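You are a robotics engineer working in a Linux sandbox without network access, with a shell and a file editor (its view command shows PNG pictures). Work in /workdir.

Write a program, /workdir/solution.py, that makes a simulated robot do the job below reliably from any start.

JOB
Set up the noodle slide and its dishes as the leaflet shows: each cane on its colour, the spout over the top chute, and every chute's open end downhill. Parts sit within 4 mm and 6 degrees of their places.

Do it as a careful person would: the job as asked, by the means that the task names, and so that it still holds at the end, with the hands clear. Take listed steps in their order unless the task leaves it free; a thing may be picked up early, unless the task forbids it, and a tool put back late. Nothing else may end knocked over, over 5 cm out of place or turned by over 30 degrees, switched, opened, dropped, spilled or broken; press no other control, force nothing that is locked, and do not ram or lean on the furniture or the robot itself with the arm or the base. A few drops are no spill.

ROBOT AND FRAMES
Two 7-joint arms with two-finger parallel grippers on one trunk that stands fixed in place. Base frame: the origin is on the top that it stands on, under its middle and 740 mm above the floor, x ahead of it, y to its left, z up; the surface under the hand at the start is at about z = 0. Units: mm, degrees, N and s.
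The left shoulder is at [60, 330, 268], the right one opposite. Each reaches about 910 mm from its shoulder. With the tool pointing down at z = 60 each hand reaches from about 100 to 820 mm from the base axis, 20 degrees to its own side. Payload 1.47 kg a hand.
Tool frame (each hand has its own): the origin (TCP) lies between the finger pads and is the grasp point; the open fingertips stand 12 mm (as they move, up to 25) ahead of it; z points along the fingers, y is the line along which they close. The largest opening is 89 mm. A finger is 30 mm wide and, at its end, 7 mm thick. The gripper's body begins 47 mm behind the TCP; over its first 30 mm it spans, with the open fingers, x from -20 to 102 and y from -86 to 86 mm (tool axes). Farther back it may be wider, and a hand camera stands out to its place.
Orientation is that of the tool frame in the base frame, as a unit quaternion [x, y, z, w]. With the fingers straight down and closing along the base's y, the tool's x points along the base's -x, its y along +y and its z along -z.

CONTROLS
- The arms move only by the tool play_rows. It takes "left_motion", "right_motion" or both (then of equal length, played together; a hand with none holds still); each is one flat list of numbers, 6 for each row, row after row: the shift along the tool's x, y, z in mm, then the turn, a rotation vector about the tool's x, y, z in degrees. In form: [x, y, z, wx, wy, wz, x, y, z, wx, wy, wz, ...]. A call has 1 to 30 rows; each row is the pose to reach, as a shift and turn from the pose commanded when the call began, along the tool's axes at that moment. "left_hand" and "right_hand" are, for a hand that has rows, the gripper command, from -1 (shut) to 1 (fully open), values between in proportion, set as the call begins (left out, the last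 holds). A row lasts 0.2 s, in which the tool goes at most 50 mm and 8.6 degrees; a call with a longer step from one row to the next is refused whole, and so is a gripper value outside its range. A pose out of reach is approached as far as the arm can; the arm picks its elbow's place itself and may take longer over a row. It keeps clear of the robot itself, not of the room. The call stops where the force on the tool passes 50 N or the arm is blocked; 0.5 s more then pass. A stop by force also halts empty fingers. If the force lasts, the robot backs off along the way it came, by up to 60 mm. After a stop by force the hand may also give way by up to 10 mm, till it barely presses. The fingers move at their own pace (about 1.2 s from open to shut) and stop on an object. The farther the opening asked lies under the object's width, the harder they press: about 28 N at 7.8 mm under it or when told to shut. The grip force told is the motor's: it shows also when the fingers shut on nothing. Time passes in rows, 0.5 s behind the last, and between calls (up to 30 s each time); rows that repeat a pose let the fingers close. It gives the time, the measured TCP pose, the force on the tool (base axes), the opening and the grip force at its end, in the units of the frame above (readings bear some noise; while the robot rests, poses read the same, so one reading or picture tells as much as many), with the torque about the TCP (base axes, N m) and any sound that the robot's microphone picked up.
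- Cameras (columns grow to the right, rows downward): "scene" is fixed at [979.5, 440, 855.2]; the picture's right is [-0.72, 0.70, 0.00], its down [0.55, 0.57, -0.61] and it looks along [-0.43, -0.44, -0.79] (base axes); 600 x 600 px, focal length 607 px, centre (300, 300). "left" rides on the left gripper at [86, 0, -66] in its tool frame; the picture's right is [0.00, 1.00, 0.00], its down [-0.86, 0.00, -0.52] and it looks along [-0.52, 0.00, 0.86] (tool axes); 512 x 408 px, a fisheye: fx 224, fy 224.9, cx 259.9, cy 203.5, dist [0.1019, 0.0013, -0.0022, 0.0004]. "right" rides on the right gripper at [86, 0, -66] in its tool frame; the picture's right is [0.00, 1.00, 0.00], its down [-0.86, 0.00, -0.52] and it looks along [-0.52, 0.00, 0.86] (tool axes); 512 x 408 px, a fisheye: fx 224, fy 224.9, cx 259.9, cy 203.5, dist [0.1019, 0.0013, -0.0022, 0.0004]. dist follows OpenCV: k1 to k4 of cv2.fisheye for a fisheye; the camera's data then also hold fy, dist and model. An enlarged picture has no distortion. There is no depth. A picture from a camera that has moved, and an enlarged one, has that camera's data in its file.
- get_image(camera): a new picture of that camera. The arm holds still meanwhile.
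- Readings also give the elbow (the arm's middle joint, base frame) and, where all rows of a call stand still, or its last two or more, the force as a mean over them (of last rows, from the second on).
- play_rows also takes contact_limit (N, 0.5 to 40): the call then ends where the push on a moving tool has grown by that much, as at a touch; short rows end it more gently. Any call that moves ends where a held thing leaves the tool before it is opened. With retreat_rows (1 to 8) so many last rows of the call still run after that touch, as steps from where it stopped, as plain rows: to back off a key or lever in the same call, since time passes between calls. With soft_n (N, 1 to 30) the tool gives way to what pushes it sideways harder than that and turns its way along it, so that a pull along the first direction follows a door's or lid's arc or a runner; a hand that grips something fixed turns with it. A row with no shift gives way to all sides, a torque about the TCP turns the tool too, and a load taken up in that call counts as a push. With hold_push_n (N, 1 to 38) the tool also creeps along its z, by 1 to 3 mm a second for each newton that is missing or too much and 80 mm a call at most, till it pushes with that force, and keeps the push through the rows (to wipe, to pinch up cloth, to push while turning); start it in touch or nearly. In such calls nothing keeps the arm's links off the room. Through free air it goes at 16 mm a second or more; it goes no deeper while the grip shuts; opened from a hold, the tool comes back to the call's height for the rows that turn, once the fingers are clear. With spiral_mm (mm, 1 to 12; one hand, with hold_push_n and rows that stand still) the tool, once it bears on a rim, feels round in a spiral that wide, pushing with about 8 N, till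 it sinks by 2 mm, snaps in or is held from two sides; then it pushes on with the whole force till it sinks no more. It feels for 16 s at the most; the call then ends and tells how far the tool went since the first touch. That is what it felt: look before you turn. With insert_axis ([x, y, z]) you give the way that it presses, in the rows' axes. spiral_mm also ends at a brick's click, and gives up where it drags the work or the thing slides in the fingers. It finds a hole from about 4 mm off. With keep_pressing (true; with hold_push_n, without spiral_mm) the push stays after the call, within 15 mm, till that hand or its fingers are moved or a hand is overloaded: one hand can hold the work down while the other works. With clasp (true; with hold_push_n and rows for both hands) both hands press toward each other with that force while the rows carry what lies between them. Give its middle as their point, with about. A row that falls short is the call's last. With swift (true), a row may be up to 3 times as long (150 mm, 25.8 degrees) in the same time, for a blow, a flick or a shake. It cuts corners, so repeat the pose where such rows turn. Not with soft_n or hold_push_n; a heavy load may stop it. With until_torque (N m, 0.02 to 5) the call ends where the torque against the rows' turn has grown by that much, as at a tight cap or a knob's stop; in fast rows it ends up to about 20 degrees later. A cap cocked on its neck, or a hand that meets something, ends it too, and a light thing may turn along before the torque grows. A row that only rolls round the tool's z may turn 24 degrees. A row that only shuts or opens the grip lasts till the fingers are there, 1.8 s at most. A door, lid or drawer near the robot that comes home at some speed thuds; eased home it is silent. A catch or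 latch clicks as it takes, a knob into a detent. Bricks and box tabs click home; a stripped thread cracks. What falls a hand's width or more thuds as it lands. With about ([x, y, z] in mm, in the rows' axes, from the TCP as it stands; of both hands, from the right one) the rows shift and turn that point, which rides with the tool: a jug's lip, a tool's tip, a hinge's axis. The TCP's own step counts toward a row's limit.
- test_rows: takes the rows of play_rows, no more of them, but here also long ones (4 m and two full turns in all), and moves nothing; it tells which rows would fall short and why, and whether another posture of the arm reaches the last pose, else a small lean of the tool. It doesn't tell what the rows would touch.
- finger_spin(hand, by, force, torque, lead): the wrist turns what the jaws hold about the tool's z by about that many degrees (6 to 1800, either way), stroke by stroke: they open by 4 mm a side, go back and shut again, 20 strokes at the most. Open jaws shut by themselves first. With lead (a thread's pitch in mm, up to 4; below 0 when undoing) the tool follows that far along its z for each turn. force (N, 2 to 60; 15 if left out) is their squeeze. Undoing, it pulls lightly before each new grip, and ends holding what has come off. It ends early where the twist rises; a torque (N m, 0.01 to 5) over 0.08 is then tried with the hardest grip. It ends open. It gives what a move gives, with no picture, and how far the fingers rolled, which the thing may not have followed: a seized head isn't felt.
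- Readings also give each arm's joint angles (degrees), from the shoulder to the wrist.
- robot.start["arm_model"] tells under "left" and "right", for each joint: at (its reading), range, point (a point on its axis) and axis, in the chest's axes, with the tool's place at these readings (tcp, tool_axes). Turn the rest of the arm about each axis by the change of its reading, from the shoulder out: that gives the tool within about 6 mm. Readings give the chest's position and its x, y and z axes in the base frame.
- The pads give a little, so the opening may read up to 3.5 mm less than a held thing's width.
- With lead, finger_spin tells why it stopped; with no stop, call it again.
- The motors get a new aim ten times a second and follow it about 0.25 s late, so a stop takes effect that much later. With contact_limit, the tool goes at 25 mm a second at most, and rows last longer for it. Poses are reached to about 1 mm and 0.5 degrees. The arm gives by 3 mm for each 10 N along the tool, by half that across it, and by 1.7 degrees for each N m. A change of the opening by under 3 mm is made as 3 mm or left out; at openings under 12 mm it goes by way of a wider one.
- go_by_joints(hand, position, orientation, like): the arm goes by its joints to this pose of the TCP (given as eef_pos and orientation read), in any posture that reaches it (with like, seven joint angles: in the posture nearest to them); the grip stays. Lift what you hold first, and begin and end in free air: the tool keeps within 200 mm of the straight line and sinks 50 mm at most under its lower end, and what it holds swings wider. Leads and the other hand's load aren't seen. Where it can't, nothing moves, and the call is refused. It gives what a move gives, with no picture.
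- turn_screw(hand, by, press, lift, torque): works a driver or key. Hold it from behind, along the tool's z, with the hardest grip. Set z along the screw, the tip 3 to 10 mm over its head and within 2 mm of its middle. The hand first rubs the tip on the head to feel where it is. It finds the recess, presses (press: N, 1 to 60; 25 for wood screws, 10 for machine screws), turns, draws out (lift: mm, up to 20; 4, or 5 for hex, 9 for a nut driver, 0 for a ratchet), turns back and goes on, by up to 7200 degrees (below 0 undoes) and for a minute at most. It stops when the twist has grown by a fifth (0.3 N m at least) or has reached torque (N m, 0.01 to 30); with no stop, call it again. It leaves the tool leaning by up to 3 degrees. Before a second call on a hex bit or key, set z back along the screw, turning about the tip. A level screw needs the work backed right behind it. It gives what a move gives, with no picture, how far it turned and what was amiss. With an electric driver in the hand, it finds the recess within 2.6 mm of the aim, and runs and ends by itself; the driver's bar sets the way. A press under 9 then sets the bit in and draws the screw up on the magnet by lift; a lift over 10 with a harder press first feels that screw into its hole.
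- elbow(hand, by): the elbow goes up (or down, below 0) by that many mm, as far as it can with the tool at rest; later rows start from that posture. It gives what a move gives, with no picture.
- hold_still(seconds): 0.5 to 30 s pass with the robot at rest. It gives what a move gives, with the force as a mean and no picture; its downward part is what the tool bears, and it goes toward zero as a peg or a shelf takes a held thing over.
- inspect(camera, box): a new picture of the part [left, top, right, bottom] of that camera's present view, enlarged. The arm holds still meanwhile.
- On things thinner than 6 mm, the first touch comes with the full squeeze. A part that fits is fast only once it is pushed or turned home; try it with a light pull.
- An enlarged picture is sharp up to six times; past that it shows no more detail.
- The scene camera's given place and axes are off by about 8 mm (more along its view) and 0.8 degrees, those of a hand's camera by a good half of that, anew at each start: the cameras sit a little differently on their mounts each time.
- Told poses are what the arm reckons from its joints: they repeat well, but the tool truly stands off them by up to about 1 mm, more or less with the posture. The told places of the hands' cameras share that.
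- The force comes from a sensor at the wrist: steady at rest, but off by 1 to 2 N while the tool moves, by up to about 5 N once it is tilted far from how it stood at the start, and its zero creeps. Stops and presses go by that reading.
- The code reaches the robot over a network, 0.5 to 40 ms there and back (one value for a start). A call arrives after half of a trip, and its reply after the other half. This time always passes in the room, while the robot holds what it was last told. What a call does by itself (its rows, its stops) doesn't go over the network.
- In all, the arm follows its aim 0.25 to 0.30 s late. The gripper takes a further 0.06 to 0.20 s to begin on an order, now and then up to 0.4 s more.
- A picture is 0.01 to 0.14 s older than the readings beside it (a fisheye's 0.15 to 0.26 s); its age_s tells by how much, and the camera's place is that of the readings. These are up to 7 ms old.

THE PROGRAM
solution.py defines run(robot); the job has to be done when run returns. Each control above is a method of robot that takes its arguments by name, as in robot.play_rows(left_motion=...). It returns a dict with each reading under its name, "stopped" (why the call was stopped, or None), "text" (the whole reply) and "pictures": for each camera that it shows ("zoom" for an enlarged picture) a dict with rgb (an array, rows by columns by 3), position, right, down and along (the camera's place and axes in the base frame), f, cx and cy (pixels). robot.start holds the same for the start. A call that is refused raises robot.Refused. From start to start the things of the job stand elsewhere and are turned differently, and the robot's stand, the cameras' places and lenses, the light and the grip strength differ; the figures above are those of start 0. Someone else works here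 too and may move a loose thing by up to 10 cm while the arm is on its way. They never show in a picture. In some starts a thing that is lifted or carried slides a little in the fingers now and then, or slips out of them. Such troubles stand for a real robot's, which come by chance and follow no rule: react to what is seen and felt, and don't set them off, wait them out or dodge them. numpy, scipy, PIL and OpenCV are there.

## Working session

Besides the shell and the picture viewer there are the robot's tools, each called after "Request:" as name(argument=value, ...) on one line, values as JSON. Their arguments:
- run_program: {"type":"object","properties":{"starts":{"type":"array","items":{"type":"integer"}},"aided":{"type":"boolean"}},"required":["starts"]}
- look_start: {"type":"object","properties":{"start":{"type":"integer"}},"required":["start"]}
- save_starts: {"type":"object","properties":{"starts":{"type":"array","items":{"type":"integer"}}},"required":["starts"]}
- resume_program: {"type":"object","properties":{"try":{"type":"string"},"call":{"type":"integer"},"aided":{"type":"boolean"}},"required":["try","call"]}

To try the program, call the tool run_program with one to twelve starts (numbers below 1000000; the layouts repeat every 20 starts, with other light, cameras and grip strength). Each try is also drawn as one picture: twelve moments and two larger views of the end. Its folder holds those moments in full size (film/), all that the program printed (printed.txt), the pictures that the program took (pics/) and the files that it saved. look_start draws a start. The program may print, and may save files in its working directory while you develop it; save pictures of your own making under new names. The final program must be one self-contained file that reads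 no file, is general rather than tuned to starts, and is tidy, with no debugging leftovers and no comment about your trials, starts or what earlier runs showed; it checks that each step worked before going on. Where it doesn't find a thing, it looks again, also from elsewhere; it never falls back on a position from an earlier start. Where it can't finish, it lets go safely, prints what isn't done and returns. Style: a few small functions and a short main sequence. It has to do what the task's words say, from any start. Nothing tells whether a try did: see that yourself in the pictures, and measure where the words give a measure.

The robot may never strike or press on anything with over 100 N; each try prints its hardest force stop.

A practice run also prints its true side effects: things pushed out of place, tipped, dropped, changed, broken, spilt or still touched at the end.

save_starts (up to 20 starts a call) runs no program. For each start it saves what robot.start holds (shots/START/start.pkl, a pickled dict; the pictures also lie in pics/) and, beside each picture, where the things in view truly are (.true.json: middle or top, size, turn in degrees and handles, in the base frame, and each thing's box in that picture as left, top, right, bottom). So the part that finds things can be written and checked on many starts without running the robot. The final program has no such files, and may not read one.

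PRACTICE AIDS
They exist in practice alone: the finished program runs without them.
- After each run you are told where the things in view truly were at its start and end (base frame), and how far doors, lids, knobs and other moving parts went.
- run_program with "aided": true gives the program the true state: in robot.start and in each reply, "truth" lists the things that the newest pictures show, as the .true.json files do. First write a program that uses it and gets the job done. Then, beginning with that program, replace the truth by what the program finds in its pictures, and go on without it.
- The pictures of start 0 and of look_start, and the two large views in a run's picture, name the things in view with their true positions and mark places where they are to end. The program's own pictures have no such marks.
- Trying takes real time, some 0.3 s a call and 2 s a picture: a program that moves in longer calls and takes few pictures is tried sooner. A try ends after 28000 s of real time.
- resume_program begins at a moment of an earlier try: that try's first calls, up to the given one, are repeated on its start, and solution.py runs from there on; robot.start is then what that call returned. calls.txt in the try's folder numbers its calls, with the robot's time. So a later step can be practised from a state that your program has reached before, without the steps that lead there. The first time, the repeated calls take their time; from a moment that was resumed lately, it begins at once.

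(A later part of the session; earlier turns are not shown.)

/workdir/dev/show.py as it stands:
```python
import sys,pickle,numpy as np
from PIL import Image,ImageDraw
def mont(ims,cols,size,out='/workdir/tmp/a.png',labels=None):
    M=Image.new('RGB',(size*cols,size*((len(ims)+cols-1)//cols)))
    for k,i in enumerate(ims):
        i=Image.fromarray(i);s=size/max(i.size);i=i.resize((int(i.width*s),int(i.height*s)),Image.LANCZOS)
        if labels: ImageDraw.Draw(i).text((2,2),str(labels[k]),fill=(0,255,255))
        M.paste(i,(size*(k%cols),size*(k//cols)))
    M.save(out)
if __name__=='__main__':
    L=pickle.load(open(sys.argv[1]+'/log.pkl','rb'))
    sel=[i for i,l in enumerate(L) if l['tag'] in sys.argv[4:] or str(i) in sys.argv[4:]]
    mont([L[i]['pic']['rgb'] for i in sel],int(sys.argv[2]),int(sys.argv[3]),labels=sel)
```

```bash
cd /workdir && cat dev/debug.py dev/drop.py dev/off.py dev/snap.py dev/st.py; cat build py lq lg
```

```text
# ---- debug wrapper
import pickle as _pk, time as _tm, traceback as _tb
np.set_printoptions(precision=1,suppress=True,linewidth=250)
_LOG=open('log.txt','w');_D={'views':[],'snaps':[]};_G={}
def _log(*a): _LOG.write(' '.join('%.2f'%x if isinstance(x,float) else str(x) for x in a)+'\n');_LOG.flush()
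def _row(M): return np.r_[M[:3,3],np.degrees(M[:2,2]),np.degrees(np.arctan2(M[1,0],M[0,0]))]
def _true(t):
    c=[x for x in _G.get('truth',[]) if x['name'].replace(' banded','').endswith(t.kind)]
    if not c: return ''
    x=min(c,key=lambda x:norm(x['centre']-t.middle));return f"true-est {np.r_[x['centre'][:2]-t.middle[:2],x['foot_top_z'][0]-t.bottom]} tilt {x['tilt']} yaw {x['yaw']}"
def _fmt(x):
    if isinstance(x,Thing): return f'<{x.kind} {_row(x.pose)} {_true(x)}>'
    if isinstance(x,View): return f'v{x.n}'
    if isinstance(x,Arm): return x.name
    if isinstance(x,Plan): return f'PLAN {x.arm.name} {_fmt(x.thing)} w {x.grasp.width}/{x.grasp.opening} seatc {x.seat.cost} src {_row(x.source)} roll {x.arm.roll(x.source):.0f} dst {_row(x.target)} roll {x.arm.roll(x.target):.0f}'
    if isinstance(x,np.ndarray): return str(_row(x) if x.shape==(4,4) else x)
    if isinstance(x,list): return ','.join(map(_fmt,x)) if x and isinstance(x[0],View) else ''
    if isinstance(x,Table): return ''
    return '%.2f'%x if isinstance(x,float) else str(x)
def _snap(name,a):
    T=_G.get('table');vs=[x for x in a if isinstance(x,list) and x and isinstance(x[0],View)]
    _D['snaps'].append(dict(name=name,views=[(v.n,v.pose.copy()) for v in (vs[0] if vs else [])],args=[(x.kind,x.pose.copy()) for x in a if isinstance(x,Thing)],built=[(t.kind,t.pose.copy()) for t in T.things if t not in T.loose],loose=[(t.kind,t.pose.copy()) for t in T.loose],cams={k:(c.mount.pose.copy(),c.cream,c.seat) for k,c in T.rig.cameras.items()},call=_G.get('n')))
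    return len(_D['snaps'])-1
def _wrap(owner,name,enter=False,quiet=lambda:False):
    f=owner[name] if isinstance(owner,dict) else getattr(owner,name)
    def g(*a,**k):
        if isinstance(a[0],Table): _G['table']=a[0]
        if quiet(): return f(*a,**k)
        t0=_tm.process_time();n=_snap(name,a);_G.setdefault('stack',[]).append(name)
        if enter: _log('>>',name,f's{n}','call',_G.get('n'),*map(_fmt,a))
        try: r=f(*a,**k)
        except Setback as e: _log('!!',name,e);raise
        finally: _G['stack'].pop()
        if not enter or r is not None: _log('  =',name,f's{n}-{_snap(name+" end",a)}',*map(_fmt,a),'->',_fmt(r),'cpu %.1f'%(_tm.process_time()-t0))
        return r
    owner.__setitem__(name,g) if isinstance(owner,dict) else setattr(owner,name,g)
for _n in('search','study','survey','review','recheck'):_wrap(Table,_n,True)
for _n in('align','calibrate'):_wrap(Table,_n)
for _n in('advance','put_back'):_wrap(globals(),_n,True)
for _n in('plan_move','sink'):_wrap(globals(),_n)
_wrap(globals(),'pin_down',quiet=lambda:_G['stack'][-1:] in(['align'],['search']))
_fb=Table.follow_base
def _follow_base(self,views):
    old=self.base.pose;_fb(self,views);_log('  = base s%d'%_snap('watch',[views]),_fmt(views),'moved',np.round(_row(inv(old)@self.base.pose)[[0,1,5]],2).tolist(),' '.join('%.2f'%match(t,views,self.things)[0] for t in [self.base,*self.built]))
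Table.follow_base=_follow_base
_ad=Table.add
def _add(self,t):
    new=getattr(t,'_k',0)==0;t._k=1;_ad(self,t)
    if new:_log('  + ',_fmt(t),'loose' if t in self.loose else 'BUILT %s'%_row(inv(self.built[-1].goal(t.pose))@t.pose))
Table.add=_add
_vi=View.__init__
def _vinit(self,picture,camera,parts):
    _vi(self,picture,camera,parts);self.n=len(_D['views'])
    _D['views'].append(dict(pic={**picture,'rgb':cv2.imencode('.png',picture['rgb'])[1]},cream=camera.cream,cam=_G['cam'],parts=[(p.kind,p.pose,p.shape.solids[-1].low[1]*2) for p in parts]))
View.__init__=_vinit
_rc=Rig.call
def _call(self,control,**k):
    if self.state['t']>_G.get('cap',5000):raise TimeoutError
    r=_rc(self,control,**k);_G['n']=_G.get('n',0)+1
    if control=='inspect':
        _G['cam']=k['camera'];_G['truth']=r.get('truth',[])+[x for x in _G.get('truth',[]) if x['t']==self.state['t'] or len(_G['table'].loose)<2]
        for x in _G['truth']:x.setdefault('t',self.state['t'])
        return r
    h=k.get('hand') or ('left' if 'left_motion' in k else 'right');a=self.arms[h]
    _log('    .',_G['n'],r['t'],h[0],control if control!='play_rows' else len(k[h+'_motion'])//6,*[x for x in k if 'motion' not in x and 'axis' not in x],_row(a.pose),'F',np.array(r[h+'_force']),'w',str(a.opening),'el',round(r[h+'_elbow'][2]),np.int32(r[h+'_joint angles']),r['stopped'] or '',*[f'{x}={r[x]}' for x in r if x not in self.robot.start and not any(w in x for w in('allow a turn','mean force','hardest press','so far'))])
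    return r
Rig.call=_call
_af=Arm.follow
def _follow(self,poses,**o):
    r=_af(self,poses,**o)
    if poses and not r and not o and not any('hand' in x for x in o):_log('        miss',r,(self.pose-poses[-1])[:3,3],as_row(self.pose@inv(poses[-1]))[3:])
    return r
Arm.follow=_follow
_run=run
def run(robot):
    t0=_tm.time()
    try:_run(robot)
    except Exception:_log(_tb.format_exc());print(_tb.format_exc()[-600:])
    finally:
        _log('END cpu',_tm.process_time(),'real',_tm.time()-t0)
        T=_G['table']
        if T.base:_D['final']=robot.inspect(camera='scene',box=T.rig.cameras['scene'].box(np.eye(4),ball(T.base.middle+90*UP,215)))['pictures']['zoom']['rgb']
        _pk.dump(_D,open('log.pkl','wb'))


# ---- practice harness: lets parts fall in mid-carry
_tr=Arm.travel
def _travel(self,corners):
    if 'rg' not in _G:_G['rg']=np.random.default_rng(int(abs(sum(self.rig.robot.start['left_eef_pos']))*10)+int(self.rig.robot.start['pictures']['scene']['rgb'].sum()));_G['dropped']=set()
    rg=_G['rg'];k=len(_G['table'].built)
    if self.load and k not in _G['dropped']:
        _G['dropped'].add(k)
        if rg.random()<0.25:
            w=self.way(corners[0],corners[1],10);_tr(self,[corners[0],w[rg.integers(len(w))]]);_log('!! advance DROP',_fmt(self.held))
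            self.load=None;self.grip(self.opening+12);self.rig.robot.hold_still(seconds=2);_G['n']+=1
            raise Setback('dropped for practice')
    return _tr(self,corners)
Arm.travel=_travel
import pickle,json,time,glob,sys
for f in sorted(glob.glob('/workdir/src/*.py')): exec(compile(open(f).read(),f,'exec'))
from show import mont
np.set_printoptions(precision=2,suppress=True,linewidth=170)
def toolpose(st,h): return pose(st[h+'_eef_pos'],Rotation.from_quat(st[h+'_orientation']).as_rotvec(degrees=True))
def truth(s):
    seen={}
    for c in ['scene','left','right']:
        for t in json.load(open(f'/workdir/shots/{s%20}/pics/000_{c}.true.json'))['things']: seen[(t['name'],tuple(t['centre']))]=t
    out=[]
    for t in seen.values():
        k=t['name'].replace(' banded','');k=k if 'cane' in k else k.split()[-1]
        out.append(Thing(k,pose((*t['centre'][:2],t['foot_top_z'][0]),(0,0,t['yaw']))))
    return out
def loadviews(run):
    L=pickle.load(open(f'/workdir/runs/{run}/log.pkl','rb'));S=pickle.load(open('/workdir/shots/0/start.pkl','rb'));C={k:Camera(p,np.eye(4)) for k,p in S['pictures'].items()};M={k:C[k].mount for k in('left','right','scene')};Vs=[]
    for l in L:
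        v=View(l['pic'],C[l['cam']],[Thing('hand',toolpose(l['st'],h),hand_shape(round(l['st'][h+'_gripper_width']))) for h in('left','right')]+[Thing('camera',toolpose(l['st'],h),CAMERA_SHAPE) for h in('left','right') if h!=l['cam']])
        v.cam,v.tag,v.rgb=l['cam'],l['tag'],l['pic']['rgb'];Vs.append(v)
    return Vs,M
def draw(v,things,k=2,crop=None,size=None):
    im=cv2.resize(np.uint8(v.image),None,fx=k,fy=k,interpolation=cv2.INTER_CUBIC)
    for t in things:
        rows,_=seen_rows(t,v,t.shape.outline(apply(inv(t.pose),v.eye)),things)
        for u in (v.project(apply(t.pose,rows[:,:3]))+.5)*k-.5: cv2.circle(im,(int(u[0]*16),int(u[1]*16)),10,(255,0,255),-1,cv2.LINE_AA,4)
    if crop is not None:
        u=v.project(crop)*k;h=int(size*v.scale(crop)*k);im=cv2.getRectSubPix(im,(2*h,2*h),tuple(map(float,u)))
    return im
class Run:
    def __init__(s,name):
        s.D=pickle.load(open(f'/workdir/runs/{name}/log.pkl','rb'));s.S=pickle.load(open('/workdir/shots/0/start.pkl','rb'))
    def at(s,i,views=None):
        sn=s.D['snaps'][i];s.cams={}
        for k,(m,cr,seat) in sn['cams'].items():
            c=s.cams[k]=Camera(s.S['pictures'][k],np.eye(4));c.mount.pose=m;c.cream=cr;c.seat=seat
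        s.built,s.loose,s.args=[[Thing(*x) for x in sn[k]] for k in('built','loose','args')];s.things=s.built+s.loose
        s.views=[s.view(n,p) for n,p in sn['views']] if views is None else [s.view(n) for n in views]
        return s
    def view(s,n,p=None):
        d=s.D['views'][n];pic={**d['pic'],'rgb':cv2.imdecode(d['pic']['rgb'],1)}
        v=View(pic,s.cams[d['cam']],[Thing(k,q,hand_shape(round(o)) if k=='hand' else CAMERA_SHAPE) for k,q,o in d['parts']]);v.n=n;v.rgb=pic['rgb'];v.cam=d['cam']
        if p is not None:v.offset.pose=inv(v.pose)@p
        return v
    def table(s):
        class R: start=s.S
        T=Table(Rig(R));T.rig.cameras=s.cams
        for t in s.things:
            if t.kind=='base':T.set_base(t.pose)
            elif t.kind=='leaflet' or 'tray' in t.kind:T.fixed[t.kind]=t
            else:T.add(t)
        return T
def rw(M): return np.r_[M[:3,3],np.degrees(np.arcsin(M[:2,2].clip(-1,1)))].round()
def pstr(p,T):
    cl=cloud_of(t for t in T.things if t is not p.thing)
    return f'{p.thing.kind} {p.arm.name} w{p.grasp.width}/{p.grasp.opening} c{p.grasp.cost:.1f} {rw(p.source)} r{p.arm.roll(p.source):.0f} -> {rw(p.target)} r{p.arm.roll(p.target):.0f} seat c{p.seat.cost} lean {p.seat.lean:.0f} '+' '.join('e%.1f c%.1f'%(effort(p.arm,x),crowding(p.arm,x,p.grasp,cl)) for x in(p.source,p.target))
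from off import *
# snap.py run cols size snap[:views,..] ...
r=Run(sys.argv[1]);ims=[];lab=[]
for a in sys.argv[4:]:
    if '_' in a: r=Run(a);continue
    if a=='f': ims.append(r.D['final']);lab.append(a);continue
    i,_,vs=a.partition(':');r.at(int(i),[int(x) for x in vs.split(',')] if vs else None)
    T=r.args+[t for t in r.things if all(t.kind!=x.kind or gap(t.pose,x.pose)>15 for x in r.args)]
    for v in r.views: ims.append(draw(v,T,int(sys.argv[3])/v.size[0]));lab.append(f's{i} v{v.n}')
mont(ims,int(sys.argv[2]),int(sys.argv[3]),labels=lab)
import re,sys,subprocess
for run in sys.argv[1:]:
    L=subprocess.run(['./lg',run,'all'],capture_output=True,text=True).stdout.splitlines();out=[]
    for i,l in enumerate(L):
        if l.startswith('>> advance'): out.append('%d:%s '%(i+1,re.search('<([a-z]+)',l)[1]))
        elif not out: continue
        elif '= sink' in l: out[-1]+='+' if l.strip().endswith('True') else '-'
        elif '= align' in l: out[-1]+='a' if float(l.split('->')[1])>.36 else 'A'
        elif '>> recheck' in l: out[-1]+=' R(%s)'%re.search('<([a-z]+)',l)[1]
        elif '>> search' in l: out[-1]+='S'
        elif '>> review' in l: out.append('%d:review'%(i+1))
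        elif '!! advance' in l or 'Error' in l: out[-1]+='!'+l[11:40]
        elif l.startswith('END'): out.append(l)
    print(run,'; '.join(o for o in out if not o.endswith(' a+a')))
#!/bin/bash
cd /workdir; cat src/*.py > solution.py; [ "$1" != final ] && cat dev/debug.py $@ >> solution.py; python3 -m py_compile solution.py; wc -l solution.py
#!/bin/bash
rm -f /workdir/tmp/a.png
PYTHONPATH=$PYTHONPATH:/workdir/dev OMP_NUM_THREADS=1 OPENBLAS_NUM_THREADS=1 exec python3 "$@"
#!/bin/bash
# lq RUN a b : compact events
./lg $1 $2 $3 400 | grep -v 'go_by_joints\|^>> study\|= study' | sed -E 's/= plan_move.*PLAN/PLAN/; s/ (te|true-est) (\[[^]]*\]) tilt ([0-9]+) yaw [-0-9.]+/ te\2/g; s/ el [0-9]+ \[[^]]*\]//; s/(= sink).*->/\1/; s/(>> advance s[0-9]+ call [0-9]+ <[a-z ]+).*/\1/' | if [ -z "$4" ]; then grep -v '^ [0-9]'; else cat; fi | cut -c1-190
#!/bin/bash
# lg RUN -> setbacks with line numbers ; lg RUN a b [width] -> those lines
f(){ sed -E 's/ +/ /g; s/\[ /[/g; s/ \]/]/g; s/(left|right) joints allow.*//; s/\. /  /g; s/\.\]/]/g; s/ +/ /g; s/ \((left|right) hand\): the force on the tool changed.*/ touch/; s/contact_limit/cl/; s/hand position like orientation//; s/true-est/te/; s/ cpu [0-9.]+//' /workdir/runs/$1/log.txt; }
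if [ -z "$2" ]; then f $1 | grep -n '!!\|END\|MISSING\|Error\|>> advance' | sed -E 's/>> advance s[0-9]+ call [0-9]+//; s/advance//; s/<([a-z ]+) \[.*/\1/' | cut -c1-90 | tr '\n' ';'; echo; elif [ "$2" = all ]; then f $1; else f $1 | sed -n "$2,$3p" | cut -c1-${4:-150}; fi
```

```bash
cd /workdir && ls runs runs/014* | head -60; ls tmp; df -h . | tail -1
```

```text
runs:
002_start1
003_start0
004_start1
005_start1
006_start1
007_start1
007_start10
007_start13
007_start9
008_start0
008_start1
009_start0
010_start0
011_start0
011_start1
011_start2
011_start3
013_start2
013_start4
013_start5
013_start6
014_start10
014_start11
014_start12
014_start13
014_start14
014_start7
014_start8
014_start9
015_start10

runs/014_start10:
calls.txt
film
film.png
log.pkl
log.txt
pics
printed.txt
solution.py

runs/014_start11:
calls.txt
film
film.png
log.pkl
log.txt
pics
printed.txt
solution.py

runs/014_start12:
calls.txt
film
film.png
log.pkl
log.txt
pics
printed.txt
a.png
a1.png
a10.png
b.png
ba.py
ba2.py
cal.py
cal1.pkl
cal_1.pkl
cal_10.pkl
cal_13.pkl
cal_9.pkl
col.pkl
col.py
m.py
m0.png
m12.png
m18.png
m6.png
mont.py
o1
o1.txt
o2
o2.txt
reach.py
src_011
t.py
t10.py
t11.py
t2.py
t3.py
t4.py
t5.py
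t6.py
t7.py
t8.py
t9.py
/dev/vda        252G  7.0G   75G   9% /
```

View /workdir/runs/014_start13/film.png

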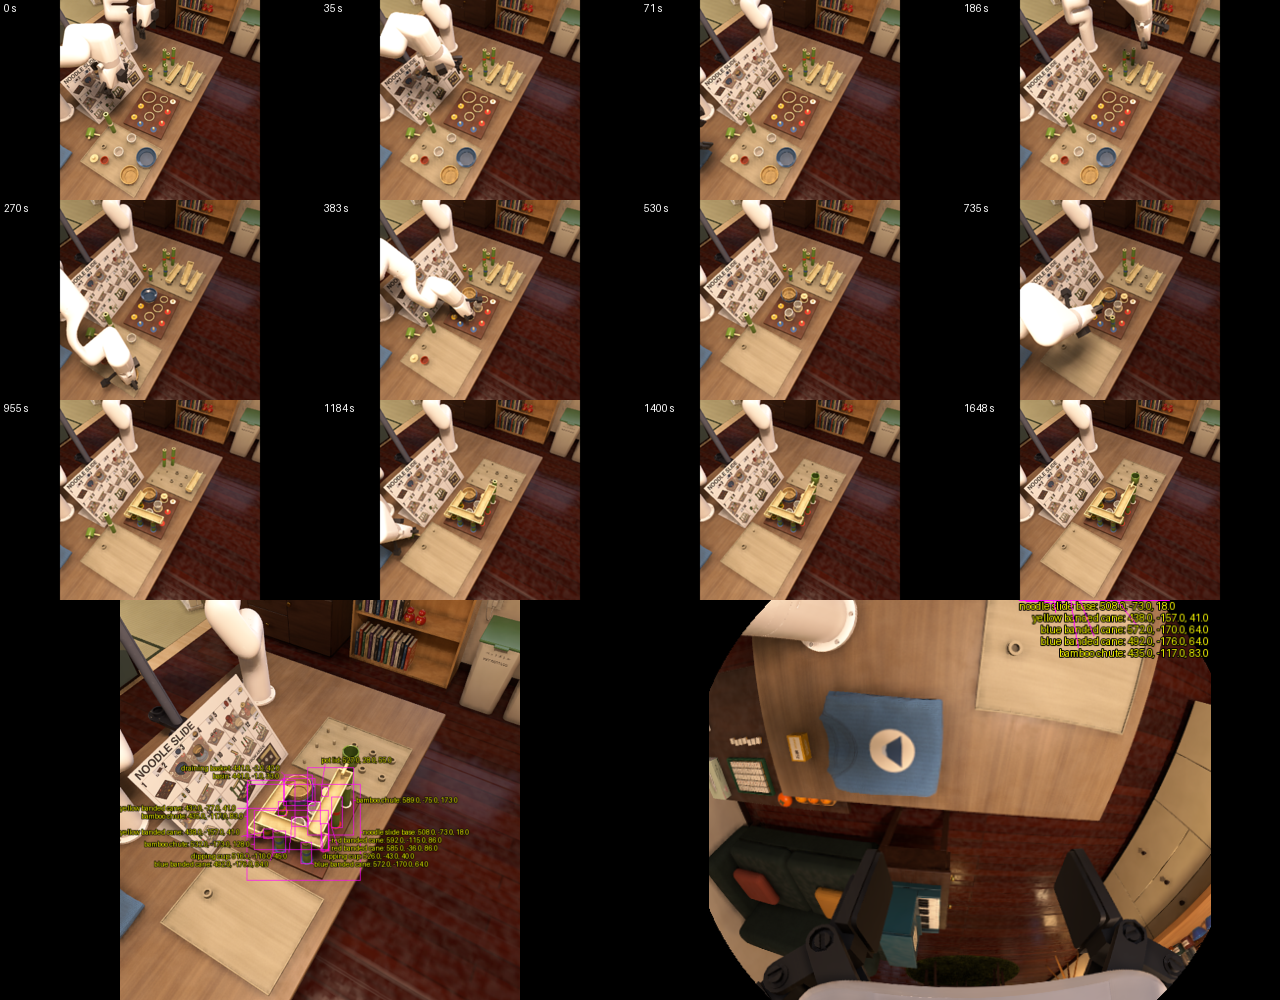

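```bash
cd /workdir && ./py dev/st.py 014_start13 014_start12 014_start10 014_start8 014_start9 014_start11 014_start14; cat tmp/t11.py; cat tmp/t3.py tmp/t4.py tmp/t6.py tmp/t7.py
```

```text
014_start13 181:cup aaaaa+a R(cup); 226:cup  R(cup)!the fingers did not get hold ; 399:blue !DROP <blue cane [559.9 -153 1!dropped for practiceS; 439:blue aa+a; 468:blue !DROP <blue cane [439.4 164.3 !dropped for practiceS; 620:chute a-+a; 684:spout !DROP <spout [345 -414.7 72.8 !dropped for practiceS; 759:review R(cup); 787:cup !no hand can take it; 793:cup !no hand can take it; 797:cup !no hand can take it; 801:cup !no hand can take it; 805:cup !no hand can take it; 809:cup !no hand can take it; 813:cup !no hand can take it; 817:cup !no hand can take it; 821:cup !no hand can take it; 825:cup !no hand can take it; END real 3754.32
014_start12 136:basin  R(basin)!the fingers did not get hold S; 202:basket !DROP <basket [669.9 -349.8 87!dropped for practiceS; 398:yellow aa+a; 424:chute aa+a; 541:red !it slipped out of the fingersS; 639:chute aa+a; 668:white aa-------a-+a; 733:spout aaaaa+a; 770:review R(spout); 822:review; END real 2247.10
014_start10 206:cup aa+a; 265:lid a+a R(spout); 302:lid a+a R(spout); 340:lid a+a R(spout); 378:lid a+a R(spout); 413:lid aa+a R(spout); 449:lid a+a R(spout); 485:lid a-+a R(spout); 528:lid a+a R(spout); 567:lid a+a R(spout); 607:lid a+a R(spout); 640:lid a+a R(spout); 677:lid a--+a R(spout); END real 1916.16
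014_start8 120:basket !DROP <basket [505.8 -16.9 91.!dropped for practiceS; 162:basket a+a R(basket); 225:cup !DROP <cup [566.2 -140.2 68.5 !dropped for practiceS; 315:pot aa+a; 345:lid !DROP <lid [470.1 -318.2 208.3!dropped for practiceSSS; 447:lid !no hand can take it; 453:lid !no hand can take it; 457:lid !no hand can take it; 461:lid !no hand can take it; 465:lid !no hand can take it; 469:lid !no hand can take it; 473:lid !no hand can take it; 477:lid !no hand can take it; 481:lid !no hand can take it; 485:lid !no hand can take it; 489:lid !no hand can take it; END real 1467.11
014_start9 101:basin !DROP <basin [634.3 -143.2 51.!dropped for practiceS; 247:pot !DROP <pot [551.6 -415.8 70.4 !dropped for practiceS; 434:blue aa+a; 550:chute !DROP <chute [554.3 115.1 172.!dropped for practice R(chute)SSSSSSS; 721:chute  R(chute)!the fingers did not get hold S; 775:chute !no hand can take it; 782:chute !no hand can take it; 786:chute !no hand can take it; 790:chute !no hand can take it; 794:chute !no hand can take it; 798:chute !no hand can take it; 802:chute !no hand can take it; 806:chute !no hand can take it; 810:chute !no hand can take it; 814:chute !no hand can take it; 818:chute !no hand can take it; END real 3114.08
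014_start11 100:basin a+a R(spout)S; 334:yellow  R(yellow)!the left hand has no clear wa; 422:blue !DROP <blue cane [429.7 182.7 !dropped for practiceS; 489:blue !DROP <blue cane [476 323.5 16!dropped for practiceS; 544:chute !it slipped out of the fingersS; 616:red !DROP <red cane [478.6 154.8 1!dropped for practiceS; 658:red a+a R(red); 725:red !DROP <red cane [544.7 179.2 1!dropped for practiceS; 795:chute !no hand can take it; 799:chute !no hand can take it; 803:chute !no hand can take it; 807:chute !no hand can take it; 811:chute !no hand can take it; 815:chute !no hand can take it; 819:chute !no hand can take it; 823:chute !no hand can take it; 827:chute !no hand can take it; 831:chute !no hand can take it; 835:chute !no hand can take it; 839:chute !no hand can take it; END real 2361.45
014_start14 140:basket !DROP <basket [646.5 -159 89.6!dropped for practiceS; 184:basket aa+a R(basket); 223:basket  R(basket)!it was not where it had been S; 274:cup !DROP <cup [547.6 -214.1 70.3 !dropped for practiceS; 416:yellow  R(yellow)!it was not where it had been ; 443:yellow !DROP <yellow cane [518.9 184.!dropped for practiceS; 486:yellow a+a R(yellow); 559:yellow aa+a; 589:chute a---+a; 658:blue aa+a; 824:spout !DROP <spout [504.4 -119.4 226!dropped for practiceSSSS; 901:spout  R(spout)!the right hand has no clear w; 964:review; END real 2906.41
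__name__='x';exec(open('tmp/t9.py').read())
rows=defaultdict(list)
for name in sys.argv[2:]:
    for r,i,post,true in holds(name):
        if post.kind not in sys.argv[1].split(',') or true is None:continue
        T=r.at(i).table();t=r.args[0];v=r.views[0];x=unit((v.eye-t.middle)*(1,1,0));M=np.c_[x,np.cross(UP,x),UP]
        s=T.align(t,r.views);rows[t.kind].append(' '.join('%4.1f'%a for a in (t.middle-true)@M)+' %.2f'%s)
for k,v in rows.items():print(k,' | '.join(v))
from off import *
class R: start=pickle.load(open('shots/0/start.pkl','rb'))
print({k:Counter(g.width for g in grasps(k)).most_common() for k in HOLDS})
for s in map(int,sys.argv[1:]):
    T=Table(Rig(R));tr=truth(s);T.set_base(tr[0].pose);T.fixed={'leaflet':Thing('leaflet',pose((320,-40,4))),'dish tray':Thing('dish tray',pose((555,-315,0))),'cane tray':Thing('cane tray',pose((555,275,0)))};T.loose=tr[1:]+[Thing('white cane',pose((440,-230,6))),Thing('spout',pose((300,-320,21))@spin(200+50*s)@pitch(90)@spin(71))]
    t1=time.time()
    for st in T.seats:
        t0=time.time()
        try:p=plan_move(T,st,[])
        except Setback as e: print(s,st.kind,e);break
        cl=cloud_of(t for t in T.things if t is not p.thing)
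        if len(sys.argv)==2 or p.seat is not st or sum(effort(p.arm,x)+crowding(p.arm,x,p.grasp,cl) for x in(p.source,p.target))>5: print(s,'%.1fs'%(time.time()-t0),pstr(p,T))
        T.remove(p.thing);T.built.append(st)
    print(s,'total %.0f'%(time.time()-t1))
from off import *
class R: start=pickle.load(open('shots/0/start.pkl','rb'))
def mk(s):
    T=Table(Rig(R));tr=truth(s);T.set_base(tr[0].pose);T.fixed={'leaflet':Thing('leaflet',pose((320,-40,4))),'dish tray':Thing('dish tray',pose((555,-315,0))),'cane tray':Thing('cane tray',pose((555,275,0)))};T.loose=tr[1:]+[Thing('white cane',pose((440,-230,6))),Thing('spout',pose((300,-320,21))@spin(200+50*s)@pitch(90)@spin(71))]
    return T
exec(open('tmp/t4.py').read())
rg=np.random.default_rng(int(sys.argv[1]))
for n in range(int(sys.argv[2])):
    s=rg.integers(20);T=mk(s);T.fixed['leaflet'].pose=pose((360,0,4));k=rg.integers(17) if len(sys.argv)<4 else int(rg.choice(sys.argv[3:]))
    for st in T.seats[:k+1]:
        t=[t for t in T.loose if t.kind==st.kind][0];T.remove(t)
    T.built=T.seats[:k]
    cl=cloud_of(T.things)
    for _ in range(200):
        f=rg.random();p=(t.middle*f+st.middle*(1-f)+rg.normal(size=3)*30)*(1,1,0)
        att=spin(rg.random()*360)@(pose(turn=(rg.choice([75,-75,90,180]),0,0)) if t.kind=='chute' else pitch({'lid':40,'basin':0,'basket':0}.get(t.kind,90)))
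        x=t.resting(att,p);p[2]=cl[KDTree(x.points[:,:2]).query(cl[:,:2],distance_upper_bound=5)[0]<4,2].max(initial=0)
        x=t.resting(att,p)
        if p[2]<(12 if n%2 else 37):break
    T.loose.append(x);print(s,k,x.kind,x.middle.round(),'lean %.0f'%x.lean,'z',p[2])
    for _ in range(4):
        t0=time.time()
        try:p=plan_move(T,st,[])
        except Setback as e: print('   FAIL',e,'%.0fs'%(time.time()-t0));break
        print('   %.0fs'%(time.time()-t0),pstr(p,T).replace('  ',' ').replace('.  ',' ').replace('. ',' '))
        T.remove(p.thing);T.add(p.thing.copy(p.target@inv(p.source)@p.at))
        if st in T.built:break
exec(open('tmp/t4.py').read())
T=mk(15);T.fixed['leaflet'].pose=pose((360,0,4));T.loose=[];T.built=T.seats[:14]
for roll in (70,90,180):
  for yaw in (0,45,90,135,180,270):
    x=Thing('chute').resting(spin(yaw)@pose(turn=(roll,0,0)),np.array([560,230,8]));T.loose=[x];T.built=T.seats[:14]
    cl=cloud_of(t for t in T.things if t is not x);arm=T.rig.arms['left']
    S=Stances(arm,x,x.pose,x.pose,cl);G=grasps('chute')
    ok=[(G[i].width,round(angle_between(G[i].pose[:3,2],-UP)),round(S.costs[i,k])) for i in range(len(G)) for k in (0,1) if S.costs[i,k]<99 and S.check(i,k)]
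    print(roll,yaw,Counter(o[0] for o in ok),sorted(ok,key=lambda o:o[2])[:3])
    try:print('    ',pstr(plan_move(T,T.seats[14],[]),T))
    except Setback as e:print('   FAIL')
```

```bash
cd /workdir && ./lq 014_start13 181 260; cat tmp/t9.py
```

```text
>> advance s52 call 185 <cup 
 PLAN right <cup [494.8 -365.1 5.9 0.2 0.1 -81.4] te[0.1 0.1 0.2]> w 46/68 seatc 0 src [495 -365 46.2 -0.2 -0.1 -84.7] roll 260 dst [511.7 -114.5 56.3 -0 -0 40.2] roll 165
 = pin_down s55-56 <cup [494.1 -364.6 2.7 0.1 -0.4 -81.1] te[0.9 -0.2 3.4]> v57,v58 3 -> 0.88
 = pin_down s57-58 <cup [494.5 -365.7 5.9 0.2 -0.6 -79.5] te[0.4 1 0.3]> v59 3 -> 0.88
 = align s59-60 <cup [512.5 -113.5 23.7 1.4 0.1 41.1] te[-0 -0.5 13.7]> v60,v61 3 -> 0.52
 = align s61-62 <cup [517.7 -112.2 22.9 -7.7 -4 41.4] te[-3.7 -1.2 25.9]> v62,v63 6 -> 0.41
 = align s63-64 <cup [502.4 -124.3 52.7 17.4 17.9 36.6] te[1.6 2.1 13]> v64,v65 9 -> 0.44
 = align s65-66 <cup [509.1 -116.9 38.7 0.8 1.3 32.2] te[1.5 2.4 -3.2]> v66,v67 3 -> 0.72
 = align s67-68 <cup [508.5 -117.2 34.1 1.2 0.4 35] te[4 4.1 -3.7]> v68,v69 3 -> 0.69
 = sink True
 = align s71-72 <cup [513.3 -113.3 19.8 0.9 0.7 36.4] te[2.3 3 -5.4]> v70,v71 -> 0.80
>> recheck s73 call 219 <cup [512.1 -114.5 17.6 0.3 -0.1 34.9] te[3.8 4.5 -3.5]>
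 = pin_down s75-76 <cup [511 -114.2 19.6 0.7 0.4 35.3] te[4.7 4.1 -5.4]> v72,v73,v74 -> 0.69
 + <cup [511 -114.2 19.6 0.7 0.4 35.3] te[4.7 4.1 -5.4]> loose
 = base s78 v75 moved [0.02, 0.01, 0.01] 0.82 0.52 0.89 0.86
>> advance s79 call 234 <cup 
 PLAN right <cup [511 -114.2 19.6 0.7 0.4 35.3] te[4.7 4.1 -5.4]> w 46/68 seatc 0 src [511.5 -114 59.9 -0.7 -0.4 60.2] roll 145 dst [511.7 -114.5 56.3 -0 -0 73.1] roll 132
 = pin_down s82-83 <cup [511.5 -114.5 16.7 0.8 1.2 31.8] te[4.2 4 -2.3]> v78,v79 3 -> 0.61
 = pin_down s84-85 <cup [516.4 -108.5 19 0.3 0.6 34.9] te[-0.5 -1.7 -4.7]> v80 3 -> 0.52
>> recheck s86 call 244 <cup [511 -114.2 19.6 0.7 0.4 35.3] te[4.7 4.1 -5.4]>
 = pin_down s88-89 <cup [510.9 -113.7 18.5 0.6 1 36] te[4.9 3.3 -4.1]> v81,v82,v83 -> 0.66
 + <cup [510.9 -113.7 18.5 0.6 1 36] te[4.9 3.3 -4.1]> BUILT [-0.2 1.1 2.5 1.1 0.4 -0]
!! advance the fingers did not get hold of it
 = base s91 v84 moved [0.01, -0.07, 0.04] 0.81 0.52 0.90 0.85 0.73
>> advance s92 call 259 <pot 
 PLAN right <pot [456.9 -429.1 5.6 -0.1 -0.1 -91.9] te[0.1 0.1 0.4]> w 38/60 seatc 0 src [456.9 -429.1 45 0.1 0.1 -10.9] roll 177 dst [526.2 27.3 55.3 0 -0 48.7] roll 169
 = pin_down s95-96 <pot [457.4 -429.4 6 0.5 -0.3 -92.7] te[-0.5 0.4 0.1]> v87,v88 3 -> 0.76
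from off import *
import re
def holds(name):
    r=Run(name);L=open(f'runs/{name}/log.txt').read().splitlines();first=False
    for l in L:
        if l.startswith('>> advance'):first=True
        if '= align' in l and first:
            first=False;i,j=map(int,re.search(r's(\d+)-(\d+)',l).groups());m=re.search(r'true-est \[([^\]]*)\]',l)
            post=r.at(j).args[0];true=post.middle+np.array(m[1].split(),float) if m else None
            yield r,i,post,true
if __name__=='__main__':
  rows=defaultdict(list)
  for name in sys.argv[1:]:
    for r,i,post,true in holds(name):
        pr=r.at(i).args[0];v=r.views[0];x=unit((v.eye-pr.middle)*(1,1,0));M=np.c_[x,np.cross(UP,x),UP]
        f=lambda d:' '.join('%4.1f'%a for a in d@M)
        rows[pr.kind].append(f(post.middle-pr.middle)+(' /'+f(true-pr.middle) if true is not None else ''))
  for k,v in rows.items():print(k,' | '.join(v))
```

```bash
cd /workdir && ./py dev/snap.py 014_start13 4 400 60 72 76 85
```

```text
(no output)
```

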